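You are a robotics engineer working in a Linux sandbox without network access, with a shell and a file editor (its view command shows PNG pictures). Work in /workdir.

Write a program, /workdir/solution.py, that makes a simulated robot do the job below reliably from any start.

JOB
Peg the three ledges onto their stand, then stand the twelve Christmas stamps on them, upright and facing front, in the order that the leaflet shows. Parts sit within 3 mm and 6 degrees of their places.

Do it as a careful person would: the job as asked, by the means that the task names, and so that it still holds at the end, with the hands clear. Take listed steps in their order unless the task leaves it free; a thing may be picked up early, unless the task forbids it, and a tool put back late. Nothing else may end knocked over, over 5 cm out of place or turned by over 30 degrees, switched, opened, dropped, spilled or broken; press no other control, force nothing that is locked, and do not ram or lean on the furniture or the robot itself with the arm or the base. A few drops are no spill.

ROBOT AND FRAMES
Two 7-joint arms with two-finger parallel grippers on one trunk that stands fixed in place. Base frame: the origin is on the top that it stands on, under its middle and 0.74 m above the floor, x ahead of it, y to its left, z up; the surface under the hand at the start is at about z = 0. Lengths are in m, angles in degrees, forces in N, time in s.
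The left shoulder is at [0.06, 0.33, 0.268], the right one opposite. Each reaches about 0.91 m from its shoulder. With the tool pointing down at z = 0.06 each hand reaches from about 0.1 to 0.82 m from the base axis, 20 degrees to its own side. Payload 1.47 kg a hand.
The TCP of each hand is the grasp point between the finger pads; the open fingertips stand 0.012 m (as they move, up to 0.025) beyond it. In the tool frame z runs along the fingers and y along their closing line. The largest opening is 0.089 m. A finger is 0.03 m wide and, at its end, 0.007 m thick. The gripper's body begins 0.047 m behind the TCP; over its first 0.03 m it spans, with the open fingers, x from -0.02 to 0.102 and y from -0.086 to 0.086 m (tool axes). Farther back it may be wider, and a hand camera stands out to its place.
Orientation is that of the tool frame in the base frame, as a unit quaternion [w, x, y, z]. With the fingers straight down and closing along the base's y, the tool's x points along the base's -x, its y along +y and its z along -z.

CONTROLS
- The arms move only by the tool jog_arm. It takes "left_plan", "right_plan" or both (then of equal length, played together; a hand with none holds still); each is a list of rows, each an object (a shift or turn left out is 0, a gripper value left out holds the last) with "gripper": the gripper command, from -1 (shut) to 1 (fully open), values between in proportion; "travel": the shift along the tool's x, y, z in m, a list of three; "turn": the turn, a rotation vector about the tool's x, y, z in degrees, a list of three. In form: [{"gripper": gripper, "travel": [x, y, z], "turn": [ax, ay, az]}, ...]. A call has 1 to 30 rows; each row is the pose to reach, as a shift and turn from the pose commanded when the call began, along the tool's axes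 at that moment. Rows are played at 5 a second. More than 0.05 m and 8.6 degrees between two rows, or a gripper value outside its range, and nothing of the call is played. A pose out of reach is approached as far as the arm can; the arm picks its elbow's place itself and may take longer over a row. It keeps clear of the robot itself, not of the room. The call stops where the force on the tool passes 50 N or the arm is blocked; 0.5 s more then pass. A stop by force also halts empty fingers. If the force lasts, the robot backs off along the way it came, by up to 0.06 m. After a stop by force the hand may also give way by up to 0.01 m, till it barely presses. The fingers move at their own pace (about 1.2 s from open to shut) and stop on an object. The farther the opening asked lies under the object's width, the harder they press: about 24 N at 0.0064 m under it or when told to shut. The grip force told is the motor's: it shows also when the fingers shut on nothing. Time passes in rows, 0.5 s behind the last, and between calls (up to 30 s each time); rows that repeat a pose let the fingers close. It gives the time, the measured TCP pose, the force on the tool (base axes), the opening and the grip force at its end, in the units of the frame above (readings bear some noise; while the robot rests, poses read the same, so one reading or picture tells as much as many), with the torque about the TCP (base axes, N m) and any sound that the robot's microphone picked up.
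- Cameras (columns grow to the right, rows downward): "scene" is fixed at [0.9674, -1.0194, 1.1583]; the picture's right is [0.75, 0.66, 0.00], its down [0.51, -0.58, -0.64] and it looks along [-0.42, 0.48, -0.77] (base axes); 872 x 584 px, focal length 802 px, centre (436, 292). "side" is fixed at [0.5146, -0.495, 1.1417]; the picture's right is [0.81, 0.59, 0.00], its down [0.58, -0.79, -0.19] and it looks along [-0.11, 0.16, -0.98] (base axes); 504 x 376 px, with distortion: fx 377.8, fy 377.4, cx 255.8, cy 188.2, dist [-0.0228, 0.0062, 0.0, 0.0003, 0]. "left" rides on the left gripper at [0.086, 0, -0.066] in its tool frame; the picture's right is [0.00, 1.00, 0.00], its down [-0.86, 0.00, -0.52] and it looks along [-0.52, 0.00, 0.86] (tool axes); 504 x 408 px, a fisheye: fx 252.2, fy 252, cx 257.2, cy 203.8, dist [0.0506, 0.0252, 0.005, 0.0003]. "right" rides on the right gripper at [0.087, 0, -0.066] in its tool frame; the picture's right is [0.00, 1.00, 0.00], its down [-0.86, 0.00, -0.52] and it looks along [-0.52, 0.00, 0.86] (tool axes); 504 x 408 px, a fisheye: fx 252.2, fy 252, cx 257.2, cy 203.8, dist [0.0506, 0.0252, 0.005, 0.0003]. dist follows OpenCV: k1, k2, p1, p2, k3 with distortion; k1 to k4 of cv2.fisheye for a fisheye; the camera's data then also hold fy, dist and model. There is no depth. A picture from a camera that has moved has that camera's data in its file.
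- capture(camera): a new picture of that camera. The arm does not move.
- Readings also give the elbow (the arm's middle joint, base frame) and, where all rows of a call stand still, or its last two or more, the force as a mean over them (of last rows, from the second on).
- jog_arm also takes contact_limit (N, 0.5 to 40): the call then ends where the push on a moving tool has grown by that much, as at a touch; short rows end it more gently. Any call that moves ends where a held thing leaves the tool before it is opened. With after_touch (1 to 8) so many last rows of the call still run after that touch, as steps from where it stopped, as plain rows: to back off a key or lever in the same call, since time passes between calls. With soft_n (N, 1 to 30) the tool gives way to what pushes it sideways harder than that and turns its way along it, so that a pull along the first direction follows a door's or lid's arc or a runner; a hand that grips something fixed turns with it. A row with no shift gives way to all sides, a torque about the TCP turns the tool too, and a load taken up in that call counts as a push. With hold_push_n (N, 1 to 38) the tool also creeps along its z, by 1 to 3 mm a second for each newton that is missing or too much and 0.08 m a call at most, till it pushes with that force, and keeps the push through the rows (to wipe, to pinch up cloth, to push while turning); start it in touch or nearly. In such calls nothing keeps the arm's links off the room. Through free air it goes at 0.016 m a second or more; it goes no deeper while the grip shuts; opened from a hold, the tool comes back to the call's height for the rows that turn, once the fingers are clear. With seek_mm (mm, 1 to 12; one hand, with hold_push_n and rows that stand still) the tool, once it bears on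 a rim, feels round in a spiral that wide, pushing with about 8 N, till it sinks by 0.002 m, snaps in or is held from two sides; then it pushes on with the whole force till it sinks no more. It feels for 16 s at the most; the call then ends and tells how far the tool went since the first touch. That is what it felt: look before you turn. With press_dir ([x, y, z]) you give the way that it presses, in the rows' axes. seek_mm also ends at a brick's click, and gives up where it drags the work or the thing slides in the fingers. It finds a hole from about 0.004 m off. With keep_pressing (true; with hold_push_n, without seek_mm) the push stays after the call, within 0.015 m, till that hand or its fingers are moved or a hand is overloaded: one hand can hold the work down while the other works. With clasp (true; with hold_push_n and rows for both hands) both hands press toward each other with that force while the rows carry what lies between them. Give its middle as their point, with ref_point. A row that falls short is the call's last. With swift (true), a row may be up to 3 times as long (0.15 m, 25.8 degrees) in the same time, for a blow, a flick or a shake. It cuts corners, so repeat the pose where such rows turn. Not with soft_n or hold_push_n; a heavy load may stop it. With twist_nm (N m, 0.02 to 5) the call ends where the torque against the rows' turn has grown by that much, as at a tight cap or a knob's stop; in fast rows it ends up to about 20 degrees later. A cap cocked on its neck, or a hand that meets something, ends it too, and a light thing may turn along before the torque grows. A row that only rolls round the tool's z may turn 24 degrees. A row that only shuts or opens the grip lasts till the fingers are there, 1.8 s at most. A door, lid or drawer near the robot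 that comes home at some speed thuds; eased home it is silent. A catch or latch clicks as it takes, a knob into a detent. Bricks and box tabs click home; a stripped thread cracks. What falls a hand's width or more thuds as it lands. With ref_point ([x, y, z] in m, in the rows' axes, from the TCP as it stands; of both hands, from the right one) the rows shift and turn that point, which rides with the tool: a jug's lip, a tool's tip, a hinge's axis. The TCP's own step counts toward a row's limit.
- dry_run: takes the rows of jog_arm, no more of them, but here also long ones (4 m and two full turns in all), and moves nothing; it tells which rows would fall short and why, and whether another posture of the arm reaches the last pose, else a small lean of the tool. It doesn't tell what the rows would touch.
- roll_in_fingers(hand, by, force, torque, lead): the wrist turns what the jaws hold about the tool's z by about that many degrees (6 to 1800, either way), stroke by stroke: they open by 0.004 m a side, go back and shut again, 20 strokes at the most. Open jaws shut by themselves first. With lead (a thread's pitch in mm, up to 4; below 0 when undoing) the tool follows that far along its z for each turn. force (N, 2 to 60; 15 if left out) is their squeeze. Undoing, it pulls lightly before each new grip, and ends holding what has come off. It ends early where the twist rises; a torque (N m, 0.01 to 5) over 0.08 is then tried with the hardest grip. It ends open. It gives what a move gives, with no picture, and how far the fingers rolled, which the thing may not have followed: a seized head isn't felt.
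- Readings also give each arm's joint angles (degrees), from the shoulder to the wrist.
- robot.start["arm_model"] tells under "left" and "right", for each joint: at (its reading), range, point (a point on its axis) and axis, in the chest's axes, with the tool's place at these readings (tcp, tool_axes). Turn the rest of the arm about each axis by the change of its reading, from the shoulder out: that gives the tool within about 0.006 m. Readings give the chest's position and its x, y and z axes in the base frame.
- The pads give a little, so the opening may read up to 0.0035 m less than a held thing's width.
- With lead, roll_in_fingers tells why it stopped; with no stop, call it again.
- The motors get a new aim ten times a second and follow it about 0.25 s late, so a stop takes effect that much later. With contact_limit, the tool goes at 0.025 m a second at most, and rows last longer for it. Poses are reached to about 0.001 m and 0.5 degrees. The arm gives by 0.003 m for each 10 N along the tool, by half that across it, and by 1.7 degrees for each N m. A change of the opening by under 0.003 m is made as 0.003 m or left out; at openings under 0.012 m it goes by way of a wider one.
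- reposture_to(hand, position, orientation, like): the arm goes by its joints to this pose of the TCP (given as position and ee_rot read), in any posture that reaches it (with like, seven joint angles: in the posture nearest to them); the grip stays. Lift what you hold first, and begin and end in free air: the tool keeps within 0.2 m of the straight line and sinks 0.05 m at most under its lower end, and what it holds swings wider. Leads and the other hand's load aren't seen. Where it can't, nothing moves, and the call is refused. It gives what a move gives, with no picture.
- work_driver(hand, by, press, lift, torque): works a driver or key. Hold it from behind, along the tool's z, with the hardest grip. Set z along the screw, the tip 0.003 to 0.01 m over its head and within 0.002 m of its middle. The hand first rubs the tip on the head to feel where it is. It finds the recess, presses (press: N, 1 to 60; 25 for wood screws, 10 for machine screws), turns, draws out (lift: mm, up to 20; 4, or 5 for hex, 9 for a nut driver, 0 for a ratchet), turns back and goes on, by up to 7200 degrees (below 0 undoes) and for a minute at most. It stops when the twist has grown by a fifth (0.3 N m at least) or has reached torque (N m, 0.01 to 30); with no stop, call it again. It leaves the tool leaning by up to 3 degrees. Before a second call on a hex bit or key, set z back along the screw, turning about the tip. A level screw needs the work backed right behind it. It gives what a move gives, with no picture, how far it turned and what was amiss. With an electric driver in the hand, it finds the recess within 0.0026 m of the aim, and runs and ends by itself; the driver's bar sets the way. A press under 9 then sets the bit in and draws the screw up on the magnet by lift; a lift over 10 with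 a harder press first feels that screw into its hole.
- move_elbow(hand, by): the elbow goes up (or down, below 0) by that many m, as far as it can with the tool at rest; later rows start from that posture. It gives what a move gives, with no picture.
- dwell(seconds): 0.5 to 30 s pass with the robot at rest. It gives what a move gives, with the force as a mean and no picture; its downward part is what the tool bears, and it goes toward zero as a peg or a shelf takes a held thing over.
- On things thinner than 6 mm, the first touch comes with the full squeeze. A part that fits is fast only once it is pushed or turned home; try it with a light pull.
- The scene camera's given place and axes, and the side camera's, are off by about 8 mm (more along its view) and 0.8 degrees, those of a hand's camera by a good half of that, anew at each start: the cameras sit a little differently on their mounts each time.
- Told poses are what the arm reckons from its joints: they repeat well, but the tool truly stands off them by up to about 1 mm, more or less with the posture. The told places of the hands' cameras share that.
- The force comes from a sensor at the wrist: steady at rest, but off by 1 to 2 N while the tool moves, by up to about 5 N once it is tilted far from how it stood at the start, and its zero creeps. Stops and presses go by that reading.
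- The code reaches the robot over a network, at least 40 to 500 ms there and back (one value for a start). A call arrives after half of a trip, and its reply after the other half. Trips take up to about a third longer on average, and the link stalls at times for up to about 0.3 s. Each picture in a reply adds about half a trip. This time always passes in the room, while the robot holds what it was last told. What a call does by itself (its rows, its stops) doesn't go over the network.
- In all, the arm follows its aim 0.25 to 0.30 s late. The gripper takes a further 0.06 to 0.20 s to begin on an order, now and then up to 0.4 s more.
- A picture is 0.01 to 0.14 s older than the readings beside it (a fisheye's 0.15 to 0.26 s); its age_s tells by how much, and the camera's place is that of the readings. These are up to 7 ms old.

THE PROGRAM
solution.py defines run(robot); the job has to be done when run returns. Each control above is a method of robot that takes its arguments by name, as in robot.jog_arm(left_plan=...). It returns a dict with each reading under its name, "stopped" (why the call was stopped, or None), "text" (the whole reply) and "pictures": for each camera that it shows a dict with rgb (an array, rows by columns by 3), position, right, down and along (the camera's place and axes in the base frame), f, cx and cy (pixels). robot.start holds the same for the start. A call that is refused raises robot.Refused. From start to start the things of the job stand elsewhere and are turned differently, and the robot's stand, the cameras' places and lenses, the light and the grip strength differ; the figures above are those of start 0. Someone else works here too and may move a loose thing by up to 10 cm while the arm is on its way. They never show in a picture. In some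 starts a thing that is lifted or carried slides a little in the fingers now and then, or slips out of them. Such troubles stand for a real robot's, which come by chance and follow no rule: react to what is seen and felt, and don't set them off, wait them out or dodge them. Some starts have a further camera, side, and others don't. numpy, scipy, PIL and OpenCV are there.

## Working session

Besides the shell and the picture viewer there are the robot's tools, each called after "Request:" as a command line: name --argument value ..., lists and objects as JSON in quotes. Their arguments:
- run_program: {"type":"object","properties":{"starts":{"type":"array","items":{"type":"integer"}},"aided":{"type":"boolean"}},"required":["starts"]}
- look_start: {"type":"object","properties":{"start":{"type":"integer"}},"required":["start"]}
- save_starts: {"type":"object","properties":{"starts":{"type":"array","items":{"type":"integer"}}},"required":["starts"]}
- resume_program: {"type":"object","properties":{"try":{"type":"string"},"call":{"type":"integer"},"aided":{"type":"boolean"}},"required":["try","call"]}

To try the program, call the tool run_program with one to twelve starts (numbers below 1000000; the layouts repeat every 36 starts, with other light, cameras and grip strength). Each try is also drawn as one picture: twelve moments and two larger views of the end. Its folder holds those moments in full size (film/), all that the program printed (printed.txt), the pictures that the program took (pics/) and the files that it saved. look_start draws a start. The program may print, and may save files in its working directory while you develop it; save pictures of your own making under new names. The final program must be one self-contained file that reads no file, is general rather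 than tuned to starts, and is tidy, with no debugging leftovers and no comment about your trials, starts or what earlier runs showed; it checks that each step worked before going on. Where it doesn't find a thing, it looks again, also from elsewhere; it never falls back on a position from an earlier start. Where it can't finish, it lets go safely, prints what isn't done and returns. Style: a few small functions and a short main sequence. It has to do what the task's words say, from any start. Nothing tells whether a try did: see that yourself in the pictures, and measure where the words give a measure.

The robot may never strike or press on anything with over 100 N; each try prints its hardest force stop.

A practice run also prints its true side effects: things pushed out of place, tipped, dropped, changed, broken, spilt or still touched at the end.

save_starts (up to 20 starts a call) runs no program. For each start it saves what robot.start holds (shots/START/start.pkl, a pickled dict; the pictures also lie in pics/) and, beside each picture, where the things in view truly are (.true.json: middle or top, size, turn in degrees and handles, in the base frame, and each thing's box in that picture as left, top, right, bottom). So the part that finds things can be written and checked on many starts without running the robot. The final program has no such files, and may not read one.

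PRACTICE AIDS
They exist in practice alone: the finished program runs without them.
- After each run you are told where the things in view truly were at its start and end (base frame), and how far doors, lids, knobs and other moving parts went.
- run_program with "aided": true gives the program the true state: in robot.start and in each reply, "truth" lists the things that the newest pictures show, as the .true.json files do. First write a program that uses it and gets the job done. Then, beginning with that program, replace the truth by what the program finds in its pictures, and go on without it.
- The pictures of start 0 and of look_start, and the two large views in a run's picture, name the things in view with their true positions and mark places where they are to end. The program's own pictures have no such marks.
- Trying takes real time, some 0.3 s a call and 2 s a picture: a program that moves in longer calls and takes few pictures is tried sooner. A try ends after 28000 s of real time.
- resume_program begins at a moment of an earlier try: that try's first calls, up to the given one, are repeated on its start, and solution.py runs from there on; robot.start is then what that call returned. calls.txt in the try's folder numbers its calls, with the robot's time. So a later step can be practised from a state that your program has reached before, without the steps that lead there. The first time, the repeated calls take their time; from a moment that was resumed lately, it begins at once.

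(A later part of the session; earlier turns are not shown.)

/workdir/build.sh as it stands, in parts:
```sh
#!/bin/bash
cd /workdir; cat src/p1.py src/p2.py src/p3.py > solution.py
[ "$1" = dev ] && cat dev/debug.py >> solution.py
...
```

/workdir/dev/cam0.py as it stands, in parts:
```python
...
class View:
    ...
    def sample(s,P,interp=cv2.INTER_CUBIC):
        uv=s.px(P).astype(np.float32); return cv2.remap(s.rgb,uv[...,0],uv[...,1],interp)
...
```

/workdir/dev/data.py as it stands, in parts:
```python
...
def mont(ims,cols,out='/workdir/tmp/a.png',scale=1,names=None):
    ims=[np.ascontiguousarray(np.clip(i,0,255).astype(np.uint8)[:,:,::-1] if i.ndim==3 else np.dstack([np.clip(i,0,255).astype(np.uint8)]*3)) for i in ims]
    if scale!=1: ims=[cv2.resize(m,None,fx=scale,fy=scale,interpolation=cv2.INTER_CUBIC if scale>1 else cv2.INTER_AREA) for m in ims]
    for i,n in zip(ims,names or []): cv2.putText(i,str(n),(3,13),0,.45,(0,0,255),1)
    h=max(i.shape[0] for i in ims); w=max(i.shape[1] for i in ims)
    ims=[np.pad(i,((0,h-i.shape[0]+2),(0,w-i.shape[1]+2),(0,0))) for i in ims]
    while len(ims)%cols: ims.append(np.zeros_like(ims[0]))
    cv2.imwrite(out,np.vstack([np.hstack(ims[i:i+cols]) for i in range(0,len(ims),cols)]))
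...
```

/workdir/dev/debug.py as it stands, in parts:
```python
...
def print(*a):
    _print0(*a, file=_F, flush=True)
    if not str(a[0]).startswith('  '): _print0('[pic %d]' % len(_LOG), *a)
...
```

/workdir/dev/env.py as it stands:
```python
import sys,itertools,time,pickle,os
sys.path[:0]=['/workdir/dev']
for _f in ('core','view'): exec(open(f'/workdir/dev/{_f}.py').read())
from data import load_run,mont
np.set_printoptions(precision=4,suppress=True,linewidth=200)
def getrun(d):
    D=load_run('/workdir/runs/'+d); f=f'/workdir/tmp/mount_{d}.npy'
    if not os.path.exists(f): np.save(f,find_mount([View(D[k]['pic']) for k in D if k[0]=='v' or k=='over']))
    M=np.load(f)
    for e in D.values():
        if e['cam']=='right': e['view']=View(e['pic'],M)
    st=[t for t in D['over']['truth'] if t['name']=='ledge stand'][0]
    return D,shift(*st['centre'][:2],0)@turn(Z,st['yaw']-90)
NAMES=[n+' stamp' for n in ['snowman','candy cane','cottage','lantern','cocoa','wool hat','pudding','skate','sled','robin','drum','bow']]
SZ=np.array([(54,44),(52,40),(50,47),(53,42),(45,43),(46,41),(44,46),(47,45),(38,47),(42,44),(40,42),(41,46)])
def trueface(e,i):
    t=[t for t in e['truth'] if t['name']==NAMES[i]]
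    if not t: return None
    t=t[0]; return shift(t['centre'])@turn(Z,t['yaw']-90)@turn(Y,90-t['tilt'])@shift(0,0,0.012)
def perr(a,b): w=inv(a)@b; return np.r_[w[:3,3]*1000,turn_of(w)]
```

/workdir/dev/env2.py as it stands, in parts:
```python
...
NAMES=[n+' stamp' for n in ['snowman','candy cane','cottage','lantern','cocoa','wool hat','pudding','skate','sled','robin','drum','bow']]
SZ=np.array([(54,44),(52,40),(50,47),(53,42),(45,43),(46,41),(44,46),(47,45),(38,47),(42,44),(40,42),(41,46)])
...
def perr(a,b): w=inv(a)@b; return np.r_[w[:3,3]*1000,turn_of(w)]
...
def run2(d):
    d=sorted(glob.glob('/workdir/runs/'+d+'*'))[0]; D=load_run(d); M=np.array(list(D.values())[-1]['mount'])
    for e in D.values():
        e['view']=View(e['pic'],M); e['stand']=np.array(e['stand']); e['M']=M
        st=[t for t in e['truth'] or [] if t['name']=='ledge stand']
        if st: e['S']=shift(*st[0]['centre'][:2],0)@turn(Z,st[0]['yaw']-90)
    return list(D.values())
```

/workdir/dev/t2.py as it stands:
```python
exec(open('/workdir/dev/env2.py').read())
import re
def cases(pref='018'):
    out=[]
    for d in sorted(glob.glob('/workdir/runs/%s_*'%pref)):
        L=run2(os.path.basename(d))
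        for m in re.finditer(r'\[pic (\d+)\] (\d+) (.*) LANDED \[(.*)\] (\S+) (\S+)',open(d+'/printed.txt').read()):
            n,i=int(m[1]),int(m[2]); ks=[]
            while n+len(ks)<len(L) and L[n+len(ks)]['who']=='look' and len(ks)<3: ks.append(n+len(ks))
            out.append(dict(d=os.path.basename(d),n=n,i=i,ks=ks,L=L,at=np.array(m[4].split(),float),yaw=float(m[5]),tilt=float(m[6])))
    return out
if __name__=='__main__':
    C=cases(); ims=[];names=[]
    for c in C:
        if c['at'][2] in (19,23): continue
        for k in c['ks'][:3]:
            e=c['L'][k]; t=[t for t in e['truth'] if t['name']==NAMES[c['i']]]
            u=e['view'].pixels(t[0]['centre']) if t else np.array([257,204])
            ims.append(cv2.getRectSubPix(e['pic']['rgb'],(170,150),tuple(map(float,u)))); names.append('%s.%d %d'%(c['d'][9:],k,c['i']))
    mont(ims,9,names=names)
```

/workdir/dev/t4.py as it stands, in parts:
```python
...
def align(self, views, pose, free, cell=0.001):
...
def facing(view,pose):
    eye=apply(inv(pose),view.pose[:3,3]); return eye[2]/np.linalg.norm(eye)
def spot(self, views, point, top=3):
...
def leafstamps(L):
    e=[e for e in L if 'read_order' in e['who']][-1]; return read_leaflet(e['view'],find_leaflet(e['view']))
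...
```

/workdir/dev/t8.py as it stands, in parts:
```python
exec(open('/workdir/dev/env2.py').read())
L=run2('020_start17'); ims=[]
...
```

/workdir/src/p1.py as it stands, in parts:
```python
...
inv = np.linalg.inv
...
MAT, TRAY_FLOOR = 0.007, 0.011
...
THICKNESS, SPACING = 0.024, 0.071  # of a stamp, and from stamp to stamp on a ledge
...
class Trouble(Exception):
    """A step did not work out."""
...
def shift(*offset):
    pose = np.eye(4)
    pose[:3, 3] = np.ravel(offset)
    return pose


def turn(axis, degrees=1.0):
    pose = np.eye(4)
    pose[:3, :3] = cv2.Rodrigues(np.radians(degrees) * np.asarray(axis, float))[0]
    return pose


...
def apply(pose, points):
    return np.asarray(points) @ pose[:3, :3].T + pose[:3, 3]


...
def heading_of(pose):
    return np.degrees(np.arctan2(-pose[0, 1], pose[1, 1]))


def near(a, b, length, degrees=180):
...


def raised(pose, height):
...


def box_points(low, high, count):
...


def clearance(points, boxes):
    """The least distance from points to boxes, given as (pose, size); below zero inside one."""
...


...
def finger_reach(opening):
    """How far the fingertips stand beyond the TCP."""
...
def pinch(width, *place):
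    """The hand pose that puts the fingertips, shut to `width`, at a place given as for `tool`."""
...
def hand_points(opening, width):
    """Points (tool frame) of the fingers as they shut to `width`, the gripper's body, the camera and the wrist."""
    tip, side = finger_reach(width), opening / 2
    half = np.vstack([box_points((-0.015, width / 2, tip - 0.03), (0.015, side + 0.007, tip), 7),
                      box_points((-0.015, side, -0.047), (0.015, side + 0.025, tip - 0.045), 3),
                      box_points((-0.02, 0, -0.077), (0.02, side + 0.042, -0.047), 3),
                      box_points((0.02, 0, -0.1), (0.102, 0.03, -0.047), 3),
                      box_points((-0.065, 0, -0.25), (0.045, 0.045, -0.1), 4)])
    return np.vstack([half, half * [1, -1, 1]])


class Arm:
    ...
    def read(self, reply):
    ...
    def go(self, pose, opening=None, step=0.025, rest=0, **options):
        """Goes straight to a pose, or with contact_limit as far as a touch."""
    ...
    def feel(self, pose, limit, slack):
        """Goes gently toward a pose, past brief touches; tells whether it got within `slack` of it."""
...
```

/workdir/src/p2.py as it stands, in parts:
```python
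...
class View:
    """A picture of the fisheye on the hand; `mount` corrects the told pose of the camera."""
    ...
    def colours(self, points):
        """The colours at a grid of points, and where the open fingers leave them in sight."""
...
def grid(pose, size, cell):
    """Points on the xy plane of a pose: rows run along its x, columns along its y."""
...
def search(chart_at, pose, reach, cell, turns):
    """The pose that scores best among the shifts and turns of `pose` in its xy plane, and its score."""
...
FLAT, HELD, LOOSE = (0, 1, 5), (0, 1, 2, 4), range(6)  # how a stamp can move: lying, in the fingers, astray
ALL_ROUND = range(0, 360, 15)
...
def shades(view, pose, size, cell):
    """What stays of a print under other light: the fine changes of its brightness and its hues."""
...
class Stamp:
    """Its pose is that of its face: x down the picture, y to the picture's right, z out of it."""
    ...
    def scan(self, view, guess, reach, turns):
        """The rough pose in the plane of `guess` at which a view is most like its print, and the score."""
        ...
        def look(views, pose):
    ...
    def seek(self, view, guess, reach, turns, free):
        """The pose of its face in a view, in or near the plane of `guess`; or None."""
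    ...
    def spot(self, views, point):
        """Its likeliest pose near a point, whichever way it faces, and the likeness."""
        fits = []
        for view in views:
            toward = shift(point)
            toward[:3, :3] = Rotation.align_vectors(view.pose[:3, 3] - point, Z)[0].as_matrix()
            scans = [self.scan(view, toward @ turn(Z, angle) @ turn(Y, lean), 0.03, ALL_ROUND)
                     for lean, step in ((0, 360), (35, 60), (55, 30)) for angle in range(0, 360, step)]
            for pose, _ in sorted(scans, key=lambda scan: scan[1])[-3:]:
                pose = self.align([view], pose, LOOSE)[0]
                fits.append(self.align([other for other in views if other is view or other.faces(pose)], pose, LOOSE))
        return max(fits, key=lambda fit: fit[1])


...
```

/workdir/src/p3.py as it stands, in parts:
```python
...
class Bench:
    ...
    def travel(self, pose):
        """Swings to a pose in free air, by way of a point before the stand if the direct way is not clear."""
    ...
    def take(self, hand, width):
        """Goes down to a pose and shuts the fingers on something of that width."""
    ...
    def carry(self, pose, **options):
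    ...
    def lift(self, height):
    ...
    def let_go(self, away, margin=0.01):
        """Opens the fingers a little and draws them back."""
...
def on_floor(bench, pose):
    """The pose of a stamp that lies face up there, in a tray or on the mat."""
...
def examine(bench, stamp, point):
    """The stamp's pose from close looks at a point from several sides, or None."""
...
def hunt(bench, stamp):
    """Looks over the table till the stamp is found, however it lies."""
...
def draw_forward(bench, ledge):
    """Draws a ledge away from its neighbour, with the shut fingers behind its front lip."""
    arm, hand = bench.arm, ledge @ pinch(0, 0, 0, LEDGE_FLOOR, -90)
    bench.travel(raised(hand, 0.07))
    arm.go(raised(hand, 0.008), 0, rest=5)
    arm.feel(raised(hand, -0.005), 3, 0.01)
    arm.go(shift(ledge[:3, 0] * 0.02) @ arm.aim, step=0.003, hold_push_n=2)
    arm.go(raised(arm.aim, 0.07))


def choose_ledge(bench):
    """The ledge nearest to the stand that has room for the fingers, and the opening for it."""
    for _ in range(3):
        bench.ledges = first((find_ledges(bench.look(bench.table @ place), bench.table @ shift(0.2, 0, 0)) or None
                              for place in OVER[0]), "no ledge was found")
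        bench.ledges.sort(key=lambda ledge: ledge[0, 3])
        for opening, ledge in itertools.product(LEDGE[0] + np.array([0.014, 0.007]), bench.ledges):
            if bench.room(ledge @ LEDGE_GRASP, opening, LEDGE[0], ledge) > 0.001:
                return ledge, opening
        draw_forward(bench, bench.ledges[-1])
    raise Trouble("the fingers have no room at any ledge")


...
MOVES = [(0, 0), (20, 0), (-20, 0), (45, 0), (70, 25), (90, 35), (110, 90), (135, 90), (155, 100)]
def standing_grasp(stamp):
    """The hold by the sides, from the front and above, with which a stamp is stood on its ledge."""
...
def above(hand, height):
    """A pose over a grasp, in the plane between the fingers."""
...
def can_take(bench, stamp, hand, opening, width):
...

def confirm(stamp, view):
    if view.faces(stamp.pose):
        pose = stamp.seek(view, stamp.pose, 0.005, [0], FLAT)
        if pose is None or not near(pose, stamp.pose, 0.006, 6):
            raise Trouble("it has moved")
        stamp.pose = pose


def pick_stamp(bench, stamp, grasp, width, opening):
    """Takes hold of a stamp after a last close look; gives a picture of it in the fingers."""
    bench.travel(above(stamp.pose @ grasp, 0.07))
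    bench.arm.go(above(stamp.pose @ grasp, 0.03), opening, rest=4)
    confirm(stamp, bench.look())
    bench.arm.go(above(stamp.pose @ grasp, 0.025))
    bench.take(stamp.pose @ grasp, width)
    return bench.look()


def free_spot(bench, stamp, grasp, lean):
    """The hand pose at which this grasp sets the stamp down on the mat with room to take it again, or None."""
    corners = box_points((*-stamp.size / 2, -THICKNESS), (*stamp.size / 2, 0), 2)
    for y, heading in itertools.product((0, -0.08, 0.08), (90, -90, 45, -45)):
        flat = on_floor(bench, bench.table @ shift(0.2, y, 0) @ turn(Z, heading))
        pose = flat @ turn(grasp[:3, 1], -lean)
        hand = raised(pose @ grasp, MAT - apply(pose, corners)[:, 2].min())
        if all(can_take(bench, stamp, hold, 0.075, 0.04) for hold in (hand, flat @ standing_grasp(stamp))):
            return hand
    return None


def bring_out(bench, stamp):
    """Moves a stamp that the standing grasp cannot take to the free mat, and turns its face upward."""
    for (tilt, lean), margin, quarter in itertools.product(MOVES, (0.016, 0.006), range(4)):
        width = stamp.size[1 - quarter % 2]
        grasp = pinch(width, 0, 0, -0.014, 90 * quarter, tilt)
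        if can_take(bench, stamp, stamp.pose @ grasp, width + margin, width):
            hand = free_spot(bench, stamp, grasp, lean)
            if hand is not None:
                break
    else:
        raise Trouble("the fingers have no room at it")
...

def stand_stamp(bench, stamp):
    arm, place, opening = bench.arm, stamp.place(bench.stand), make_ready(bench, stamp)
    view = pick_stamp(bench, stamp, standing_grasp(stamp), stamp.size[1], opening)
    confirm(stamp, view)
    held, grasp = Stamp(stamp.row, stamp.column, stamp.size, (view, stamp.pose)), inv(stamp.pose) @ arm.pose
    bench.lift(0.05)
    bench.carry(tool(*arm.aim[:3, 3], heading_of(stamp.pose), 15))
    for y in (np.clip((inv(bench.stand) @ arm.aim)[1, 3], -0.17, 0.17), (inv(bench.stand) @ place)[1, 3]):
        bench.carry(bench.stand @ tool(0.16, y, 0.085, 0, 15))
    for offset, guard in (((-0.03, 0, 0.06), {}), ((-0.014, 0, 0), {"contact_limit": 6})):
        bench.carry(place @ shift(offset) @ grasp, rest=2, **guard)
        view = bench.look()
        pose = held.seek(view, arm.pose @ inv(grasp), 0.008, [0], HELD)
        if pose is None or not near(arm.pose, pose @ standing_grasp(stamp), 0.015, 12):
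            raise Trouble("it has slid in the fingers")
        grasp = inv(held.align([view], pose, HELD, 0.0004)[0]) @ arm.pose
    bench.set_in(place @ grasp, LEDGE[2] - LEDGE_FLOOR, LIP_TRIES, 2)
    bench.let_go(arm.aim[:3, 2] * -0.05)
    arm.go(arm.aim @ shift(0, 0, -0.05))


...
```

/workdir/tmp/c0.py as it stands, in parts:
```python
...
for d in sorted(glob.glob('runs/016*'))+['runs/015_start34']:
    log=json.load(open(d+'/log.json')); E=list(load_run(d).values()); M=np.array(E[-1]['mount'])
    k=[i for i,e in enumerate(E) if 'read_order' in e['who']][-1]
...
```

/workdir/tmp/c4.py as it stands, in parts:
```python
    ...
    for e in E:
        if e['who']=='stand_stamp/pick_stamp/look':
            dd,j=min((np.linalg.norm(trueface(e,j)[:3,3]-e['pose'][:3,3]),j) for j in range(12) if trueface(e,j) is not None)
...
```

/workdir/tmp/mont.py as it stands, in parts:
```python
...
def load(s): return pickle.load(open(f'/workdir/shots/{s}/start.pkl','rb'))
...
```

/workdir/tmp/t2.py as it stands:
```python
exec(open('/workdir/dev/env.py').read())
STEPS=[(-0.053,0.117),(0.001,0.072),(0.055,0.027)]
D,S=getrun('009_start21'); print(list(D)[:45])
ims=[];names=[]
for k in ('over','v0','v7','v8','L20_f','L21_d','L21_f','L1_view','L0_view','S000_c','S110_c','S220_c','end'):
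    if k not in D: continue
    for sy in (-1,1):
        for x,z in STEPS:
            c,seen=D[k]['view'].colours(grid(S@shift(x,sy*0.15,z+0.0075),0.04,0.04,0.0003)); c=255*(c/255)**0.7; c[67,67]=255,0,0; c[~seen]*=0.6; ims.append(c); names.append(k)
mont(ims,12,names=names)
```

View /workdir/tmp/a.png

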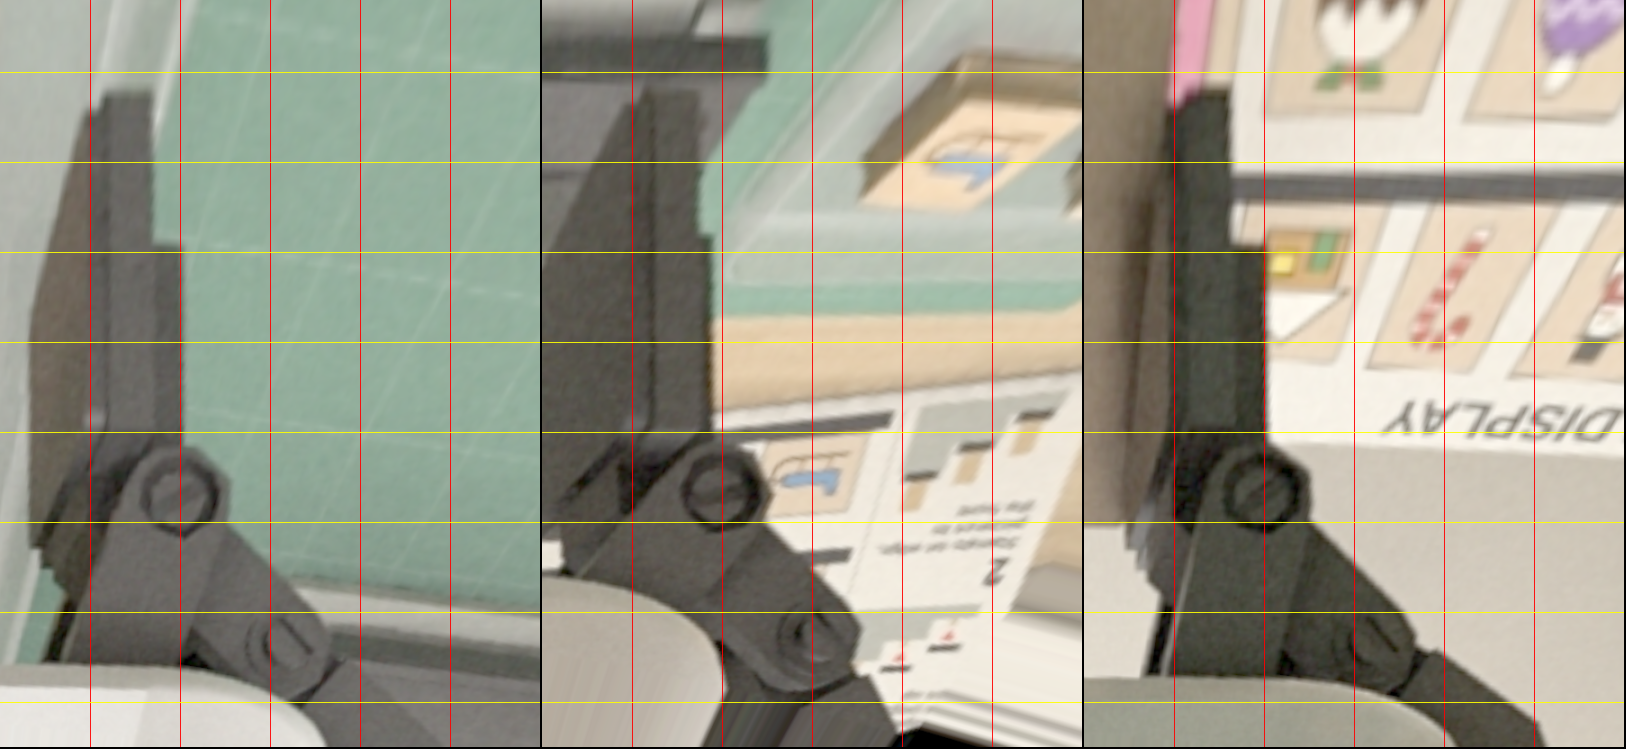

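```bash
cd /workdir && cat > dev/t9.py <<'EOF'
exec(open('/workdir/dev/env2.py').read())
def pts(opening,prof):
    tip=finger_reach(opening); out=[]
    for d in np.arange(0,0.04,0.002):
        for x in np.linspace(-.015,.015,7):
            for s in (-1,1): out.append((x,s*(opening/2+prof(d)),tip-d))
    return np.array(out)
hull=lambda d:0.007+0.3*d; step=lambda d:0.007 if d<0.018 else 0.010
for d in sorted(glob.glob('/workdir/runs/0[12][678902]_*')):
    if not os.path.exists(d+'/log.json'): continue
    log=json.load(open(d+'/log.json'))
    for a,b in zip(log,log[1:]):
        if not(a['who'].endswith('pick_stamp/look') and b['who']==a['who'] and b['call']-a['call']<8 and a['truth']): continue
        P=np.array(b['pose']); res=[]
        for t in a['truth']:
            if t['name'] in NAMES and np.linalg.norm(t['centre']-P[:3,3])>0.035 and t['tilt']==90:
                box=[(shift(t['centre'])@turn(Z,t['yaw']-90),(*SZ[NAMES.index(t['name'])]/1000,.024))]
                c=[clearance(apply(P,pts(a['opening'],f)),box)*1000 for f in (hull,step)]
                t2=[u for u in b['truth'] if u['name']==t['name']]
                if c[0]<2: print(d[14:],a['tag'],t['name'],'hull %.1f step %.1f'%tuple(c),'moved',t2 and (np.subtract(t2[0]['centre'],t['centre'])*1000),'calls',b['call']-a['call'])
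EOF
python dev/t9.py
```

```text
018_start25 118 cocoa stamp hull 1.5 step 1.2 moved [0. 0. 0.] calls 4
020_start17 048 candy cane stamp hull 1.8 step 4.1 moved [  0. -13.   0.] calls 5
020_start2 103 pudding stamp hull -2.6 step -1.0 moved [ 1. -3.  0.] calls 4
```

```bash
cd /workdir && cat > dev/t10.py <<'EOF'
__name__='x'
import sys; sys.argv=sys.argv[:1]
exec(open('/workdir/dev/t4.py').read())
L=run2('020_start8'); s=leafstamps(L)[7]
t=[t for t in L[129]['truth'] if t['name']==NAMES[7]][0]; print(t)
ims=[]
for k in (129,131):
  v=L[k]['view']
  for h in (100,):
    for r in (0,90,180,270):
        P=shift(t['centre'])@turn(Z,h)@turn(Y,90)@turn(Z,r)@shift(0,0,.012)
        p,l=s.align([v],P,LOOSE); print(k,r,'like %.2f'%l,perr(P,p),'scan %.2f'%s.scan(v,P,0.005,[0])[1], 'facing %.2f'%facing(v,P))
        ims.append(v.colours(grid(P,(.06,.06),.0003))[0]*2)
ims.append(s.sample[0].colours(grid(s.sample[1],(.06,.06),.0003))[0])
v=L[129]['view']; point=np.array(t['centre'])
toward = shift(point); toward[:3, :3] = Rotation.align_vectors(v.pose[:3, 3] - point, Z)[0].as_matrix()
scans = [s.scan(v, toward @ turn(Z, angle) @ turn(Y, lean), 0.03, ALL_ROUND) for lean, step in ((0, 360), (35, 60), (55, 30)) for angle in range(0, 360, step)]
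for p,sc in sorted(scans,key=lambda x:-x[1])[:8]: print('%.2f'%sc,p[:3,2],'-> %.2f'%s.align([v],p,LOOSE)[1])
mont(ims,9)
EOF
python dev/t10.py
```

```text
{'name': 'skate stamp', 'centre': [0.48, -0.34, 0.03], 'size': [0.045, 0.024, 0.047], 'yaw': 10.0, 'tilt': 90, 'foot_top_z': [0.007, 0.052]}
129 0 like 0.31 [ 4.24  2.78 -1.8   1.62 -0.74  1.18] scan 0.19 facing 0.52
129 90 like 0.29 [-6.01 18.04 12.78  5.47 -4.17  5.27] scan 0.30 facing 0.52
129 180 like 0.37 [ 8.86 -0.87  6.47 -2.35  5.61  0.08] scan 0.39 facing 0.52
129 270 like 0.46 [ -8.78  19.58 -11.67  12.98   0.46  -5.86] scan 0.64 facing 0.52
131 0 like 0.25 [ 23.   -13.27 -16.12 -17.61   2.52  -2.18] scan 0.17 facing 0.46
131 90 like 0.31 [ -1.   -13.74  -4.62  -7.16  -3.08   0.21] scan 0.11 facing 0.46
131 180 like 0.33 [-27.08  14.56 -14.15   3.09  16.6   -3.14] scan 0.24 facing 0.46
131 270 like 0.82 [ 4.64  3.78 -3.14  0.74 12.84  0.61] scan 0.48 facing 0.46
0.51 [ 0.06  1.   -0.07] -> 0.95
0.50 [ 0.19 -0.29  0.94] -> 0.57
0.49 [-0.13  0.92  0.38] -> 0.55
0.48 [-0.33  0.94  0.09] -> 0.54
0.46 [-0.59  0.73  0.34] -> 0.55
0.43 [ 0.47  0.88 -0.09] -> 0.57
0.42 [0.42 0.87 0.25] -> 0.57
0.42 [0.5  0.09 0.86] -> 0.56
```

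View /workdir/tmp/a.png

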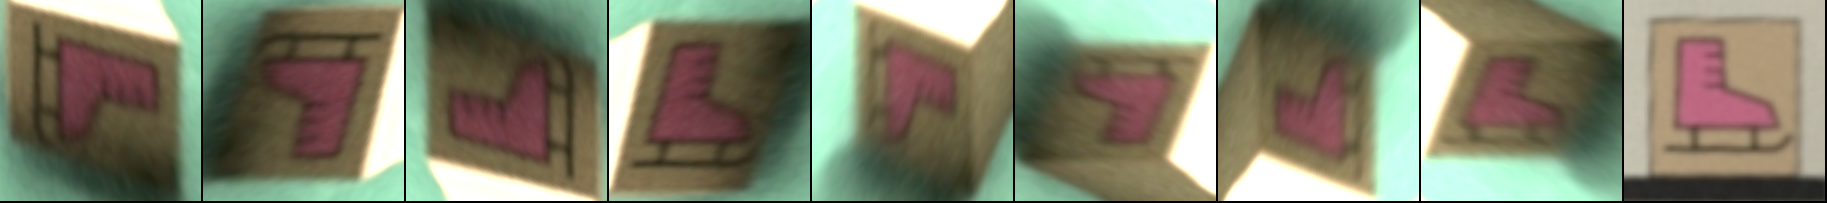

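```bash
cd /workdir && cat > dev/t11.py <<'EOF'
__name__='x'
import sys; ARG=sys.argv[1:]; sys.argv=sys.argv[:1]
exec(open('/workdir/dev/t4.py').read())
cv2.setNumThreads(1)
if ARG[0]=='make':
    S=[]
    for d in sorted(glob.glob('/workdir/runs/018_*')+glob.glob('/workdir/runs/020_*')):
        L=run2(os.path.basename(d)); st=leafstamps(L); G={}
        for k,e in enumerate(L):
            if not(e['who']=='look' or 'examine' in e['who']): continue
            aim=apply(e['view'].pose,[0,0,0.19])
            for t in e['truth']:
                if t['name'] in NAMES and np.linalg.norm(aim-t['centre'])<0.025 and not(t['tilt']==90 and round(t['centre'][2],3) in (.019,.023)):
                    G.setdefault((t['name'],tuple(np.round(t['centre'],2))),[]).append((k,t))
        for (n,_),ks in G.items():
            s=st[NAMES.index(n)]; views=[L[k]['view'] for k,_ in ks[:5]]; c=np.array(ks[0][1]['centre'])
            p,l=s.spot(views,c)
            if l>0.92: S+=[(d[14:],k,s,L[k]['view'],p,c) for k,_ in ks[:5] if facing(L[k]['view'],p)>0.45]
            print(d[14:],n,len(ks),'%.2f'%l,flush=True)
    pickle.dump([(a,b,(s.row,s.column,s.size,s.sample[0].__dict__,s.sample[1]),v.__dict__,p,c) for a,b,s,v,p,c in S],open('/workdir/tmp/spotset.pkl','wb')); print(len(S))
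else:
    def V(d): v=View.__new__(View); v.__dict__=d; return v
    S=pickle.load(open('/workdir/tmp/spotset.pkl','rb'))
    for sat in map(float,ARG):
        rng=np.random.default_rng(0); ranks=[]
        f=(lambda x:x) if sat==0 else (lambda x:np.tanh(x/sat))
        for d,k,(r,cn,size,sv,sp),v,P,c in S:
            s=Stamp(r,cn,size,(V(sv),sp)); v=V(v); point=c+rng.uniform(-.01,.01,3)
            sample=f(shades(*s.sample,s.size-0.008,0.0015))
            def chart_at(frame,span,cell): return cv2.matchTemplate(f(shades(v,frame,s.size-0.008+span,cell)),sample,cv2.TM_CCOEFF_NORMED)
            toward = shift(point); toward[:3, :3] = Rotation.align_vectors(v.pose[:3, 3] - point, Z)[0].as_matrix()
            scans=[search(chart_at,toward@turn(Z,a)@turn(Y,lean),0.03,0.0015,ALL_ROUND) for lean, step in ((0, 360), (35, 60), (55, 30)) for a in range(0,360,step)]
            rank=9
            for i,(p,sc) in enumerate(sorted(scans,key=lambda x:-x[1])[:8]):
                p,l=s.align([v],p,LOOSE)
                if l>0.88 and near(p,P,0.012): rank=i; break
            ranks.append(rank)
        print(sat,''.join(map(str,ranks)),'top3',sum(r<3 for r in ranks),'top8',sum(r<8 for r in ranks),'of',len(ranks),flush=True)
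EOF
export OMP_NUM_THREADS=1; time python dev/t11.py make | tail -40 | awk '{printf "%s; ", $0}'
```

```text
018_start18 snowman stamp 3 0.98; 018_start18 lantern stamp 3 0.98; 018_start18 pudding stamp 3 0.48; 018_start18 drum stamp 3 0.98; 018_start22 candy cane stamp 3 0.94; 018_start22 lantern stamp 3 0.98; 018_start22 cocoa stamp 2 0.98; 018_start22 robin stamp 3 0.53; 018_start22 drum stamp 3 0.96; 018_start24 snowman stamp 3 0.90; 018_start24 skate stamp 3 0.95; 018_start24 drum stamp 3 0.98; 018_start25 drum stamp 2 0.43; 018_start26 pudding stamp 3 0.98; 018_start26 robin stamp 3 0.99; 018_start26 drum stamp 3 0.98; 020_start14 candy cane stamp 2 0.41; 020_start2 cocoa stamp 1 0.95; 020_start2 skate stamp 1 0.42; 020_start2 robin stamp 1 0.97; 020_start2 drum stamp 4 0.94; 020_start5 candy cane stamp 2 0.98; 020_start5 cocoa stamp 4 0.96; 020_start5 cocoa stamp 32 0.96; 020_start8 skate stamp 15 0.95; 30; 
real	2m2.972s
user	1m59.552s
sys	0m1.633s
```

```bash
cd /workdir && export OMP_NUM_THREADS=1; (python dev/t11.py 0 0.2 > tmp/o1.txt &  python dev/t11.py 0.1 0.05 > tmp/o2.txt; wait); cat tmp/o1.txt tmp/o2.txt
```

```text
0.0 000000000000006000000000000009 top3 28 top8 29 of 30
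0.2 000000000000017000000000000009 top3 28 top8 29 of 30
0.1 000000000000017000000000000009 top3 28 top8 29 of 30
0.05 000000000000016000000000010001 top3 29 top8 30 of 30
```

```bash
cd /workdir && cat > dev/ed.py <<'EOF'
class F:
    def __init__(s,n): s.n='/workdir/'+n; s.t=open(s.n).read()
    def rep(s,a,b,cnt=1):
        assert s.t.count(a)==cnt,(a,s.t.count(a)); s.t=s.t.replace(a,b); return s
    def cut(s,a,b,new):
        i=s.t.index(a); j=s.t.index(b,i) if b else len(s.t); s.t=s.t[:i]+new+s.t[j:]; return s
    def save(s): open(s.n,'w').write(s.t)
EOF
python - <<'EOF'
exec(open('/workdir/dev/ed.py').read())
F('src/p1.py').rep('''                      box_points((-0.015, side, -0.047)''','''                      box_points((-0.008, side, tip - 0.045), (0.008, side + 0.0145, tip - 0.01), 5),
                      box_points((-0.015, side, -0.047)''').save()
F('src/p2.py').rep("key=lambda scan: scan[1])[-3:]","key=lambda scan: scan[1])[-6:]").save()
p=F('src/p3.py')
p.cut('def confirm(','def stand_stamp','''def confirm(stamp, view):
    pose = stamp.seek(view, stamp.pose, 0.005, [0], FLAT)
    if pose is None or not near(pose, stamp.pose, 0.006, 6):
        raise Trouble("it has moved")
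    stamp.pose = pose


def pick_stamp(bench, stamp, grasp, width, opening):
    """Takes hold of a stamp, after a last look at its print if the hand comes from that side."""
    bench.travel(above(stamp.pose @ grasp, 0.07))
    bench.arm.go(above(stamp.pose @ grasp, 0.03), opening, rest=4)
    if grasp[2, 2] < -0.5:
        confirm(stamp, bench.look())
    bench.arm.go(above(stamp.pose @ grasp, 0.025))
    bench.take(stamp.pose @ grasp, width)


def free_spot(bench, stamp, grasp, lean):
    """The hand pose at which this grasp sets the stamp down on the mat with room to take it again, or None."""
    corners = box_points((*-stamp.size / 2, -THICKNESS), (*stamp.size / 2, 0), 2)
    for y, heading in itertools.product((0, -0.08, 0.08), (0, 45, -45, 90, -90)):
        flat = on_floor(bench, bench.table @ shift(0.2, y, 0) @ turn(Z, heading - heading_of(grasp @ turn(X, 180))))
        pose = flat @ turn(grasp[:3, 1], -lean)
        hand = raised(pose @ grasp, MAT - apply(pose, corners)[:, 2].min())
        if can_take(bench, stamp, hand, 0.075, 0.04) and (lean >= 90 or is_ready(bench, stamp, flat, 0.075)):
            return hand
    return None


def plan_move(bench, stamp):
    """A grasp that has room at the stamp, its width and opening, and the hand pose to set the stamp down at."""
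    for (tilt, lean), margin, quarter in itertools.product(MOVES, (0.016, 0.006), range(4)):
        width = stamp.size[1 - quarter % 2]
        grasp = pinch(width, 0, 0, -THICKNESS / 2, 90 * quarter, tilt) @ shift(0, 0, -0.0035)
        if can_take(bench, stamp, stamp.pose @ grasp, width + margin, width):
            hand = free_spot(bench, stamp, grasp, lean)
            if hand is not None:
                return grasp, width, width + margin, hand
    raise Trouble("the fingers have no room at it")


def bring_out(bench, stamp):
    """Moves a stamp that the standing grasp cannot take to the free mat, and turns its face upward."""
    grasp, width, opening, hand = plan_move(bench, stamp)
    pick_stamp(bench, stamp, grasp, width, opening)
    stamp.pose, pose = None, hand @ inv(grasp)
    bench.lift(0.07)
    bench.travel(raised(hand, 0.07))
    bench.trail = [hand]
    bench.carry(raised(hand, 0.012))
    bench.arm.feel(raised(hand, -0.004), 2, 0.008)
    bench.let_go(Z * 0.06)
    stamp.pose = pose if pose[2, 2] < 0.5 else examine(bench, stamp, apply(pose, -Z * THICKNESS / 2))


def is_ready(bench, stamp, pose, opening):
    """Whether the standing grasp can take the stamp at that pose."""
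    return (near(pose, on_floor(bench, pose), 0.001, 1) and abs(heading_of(pose)) < 100
            and can_take(bench, stamp, pose @ standing_grasp(stamp), opening, stamp.size[1]))


def make_ready(bench, stamp):
    """Finds the stamp and moves it till the standing grasp can take it; gives the opening for that."""
    for _ in range(5):
        if stamp.pose is None:
            hunt(bench, stamp)
        for opening in stamp.size[1] + np.array([0.016, 0.008]):
            if is_ready(bench, stamp, stamp.pose, opening):
                return opening
        bring_out(bench, stamp)
    raise Trouble("it does not come to lie flat and free")


''')
p.rep('''    view = pick_stamp(bench, stamp, standing_grasp(stamp), stamp.size[1], opening)
    confirm(stamp, view)
''','''    pick_stamp(bench, stamp, standing_grasp(stamp), stamp.size[1], opening)
    view = bench.look()
    confirm(stamp, view)
''')
p.rep('''    arm.go(shift(ledge[:3, 0] * 0.02) @ arm.aim, step=0.003, hold_push_n=2)
''','''    arm.go(raised(arm.aim, 0.001))
    arm.feel(shift(ledge[:3, 0] * 0.025) @ arm.aim, 6, 0.003)
''')
p.rep('''    """Draws a ledge away from its neighbour, with''','''    """Draws a ledge away from what is behind it, with''')
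p.rep('''        draw_forward(bench, bench.ledges[-1])
''','''        if (inv(bench.table) @ bench.ledges[-1])[0, 3] < 0.27:
            draw_forward(bench, bench.ledges[-1])
''')
p.save()
EOF
./build.sh dev; python - <<'EOF'
exec(open('/workdir/dev/env2.py').read())
for q in range(4):
    for t in (0,45,110,155):
        g=pinch(.04,0,0,0,90*q,t); print(q,t,round(heading_of(g@turn(X,180))),end=' | ')
EOF
```

```text
1066 solution.py
0 0 0 | 0 45 0 | 0 110 0 | 0 155 0 | 1 0 90 | 1 45 90 | 1 110 90 | 1 155 90 | 2 0 180 | 2 45 180 | 2 110 180 | 2 155 180 | 3 0 -90 | 3 45 -90 | 3 110 -90 | 3 155 -90 | 
```

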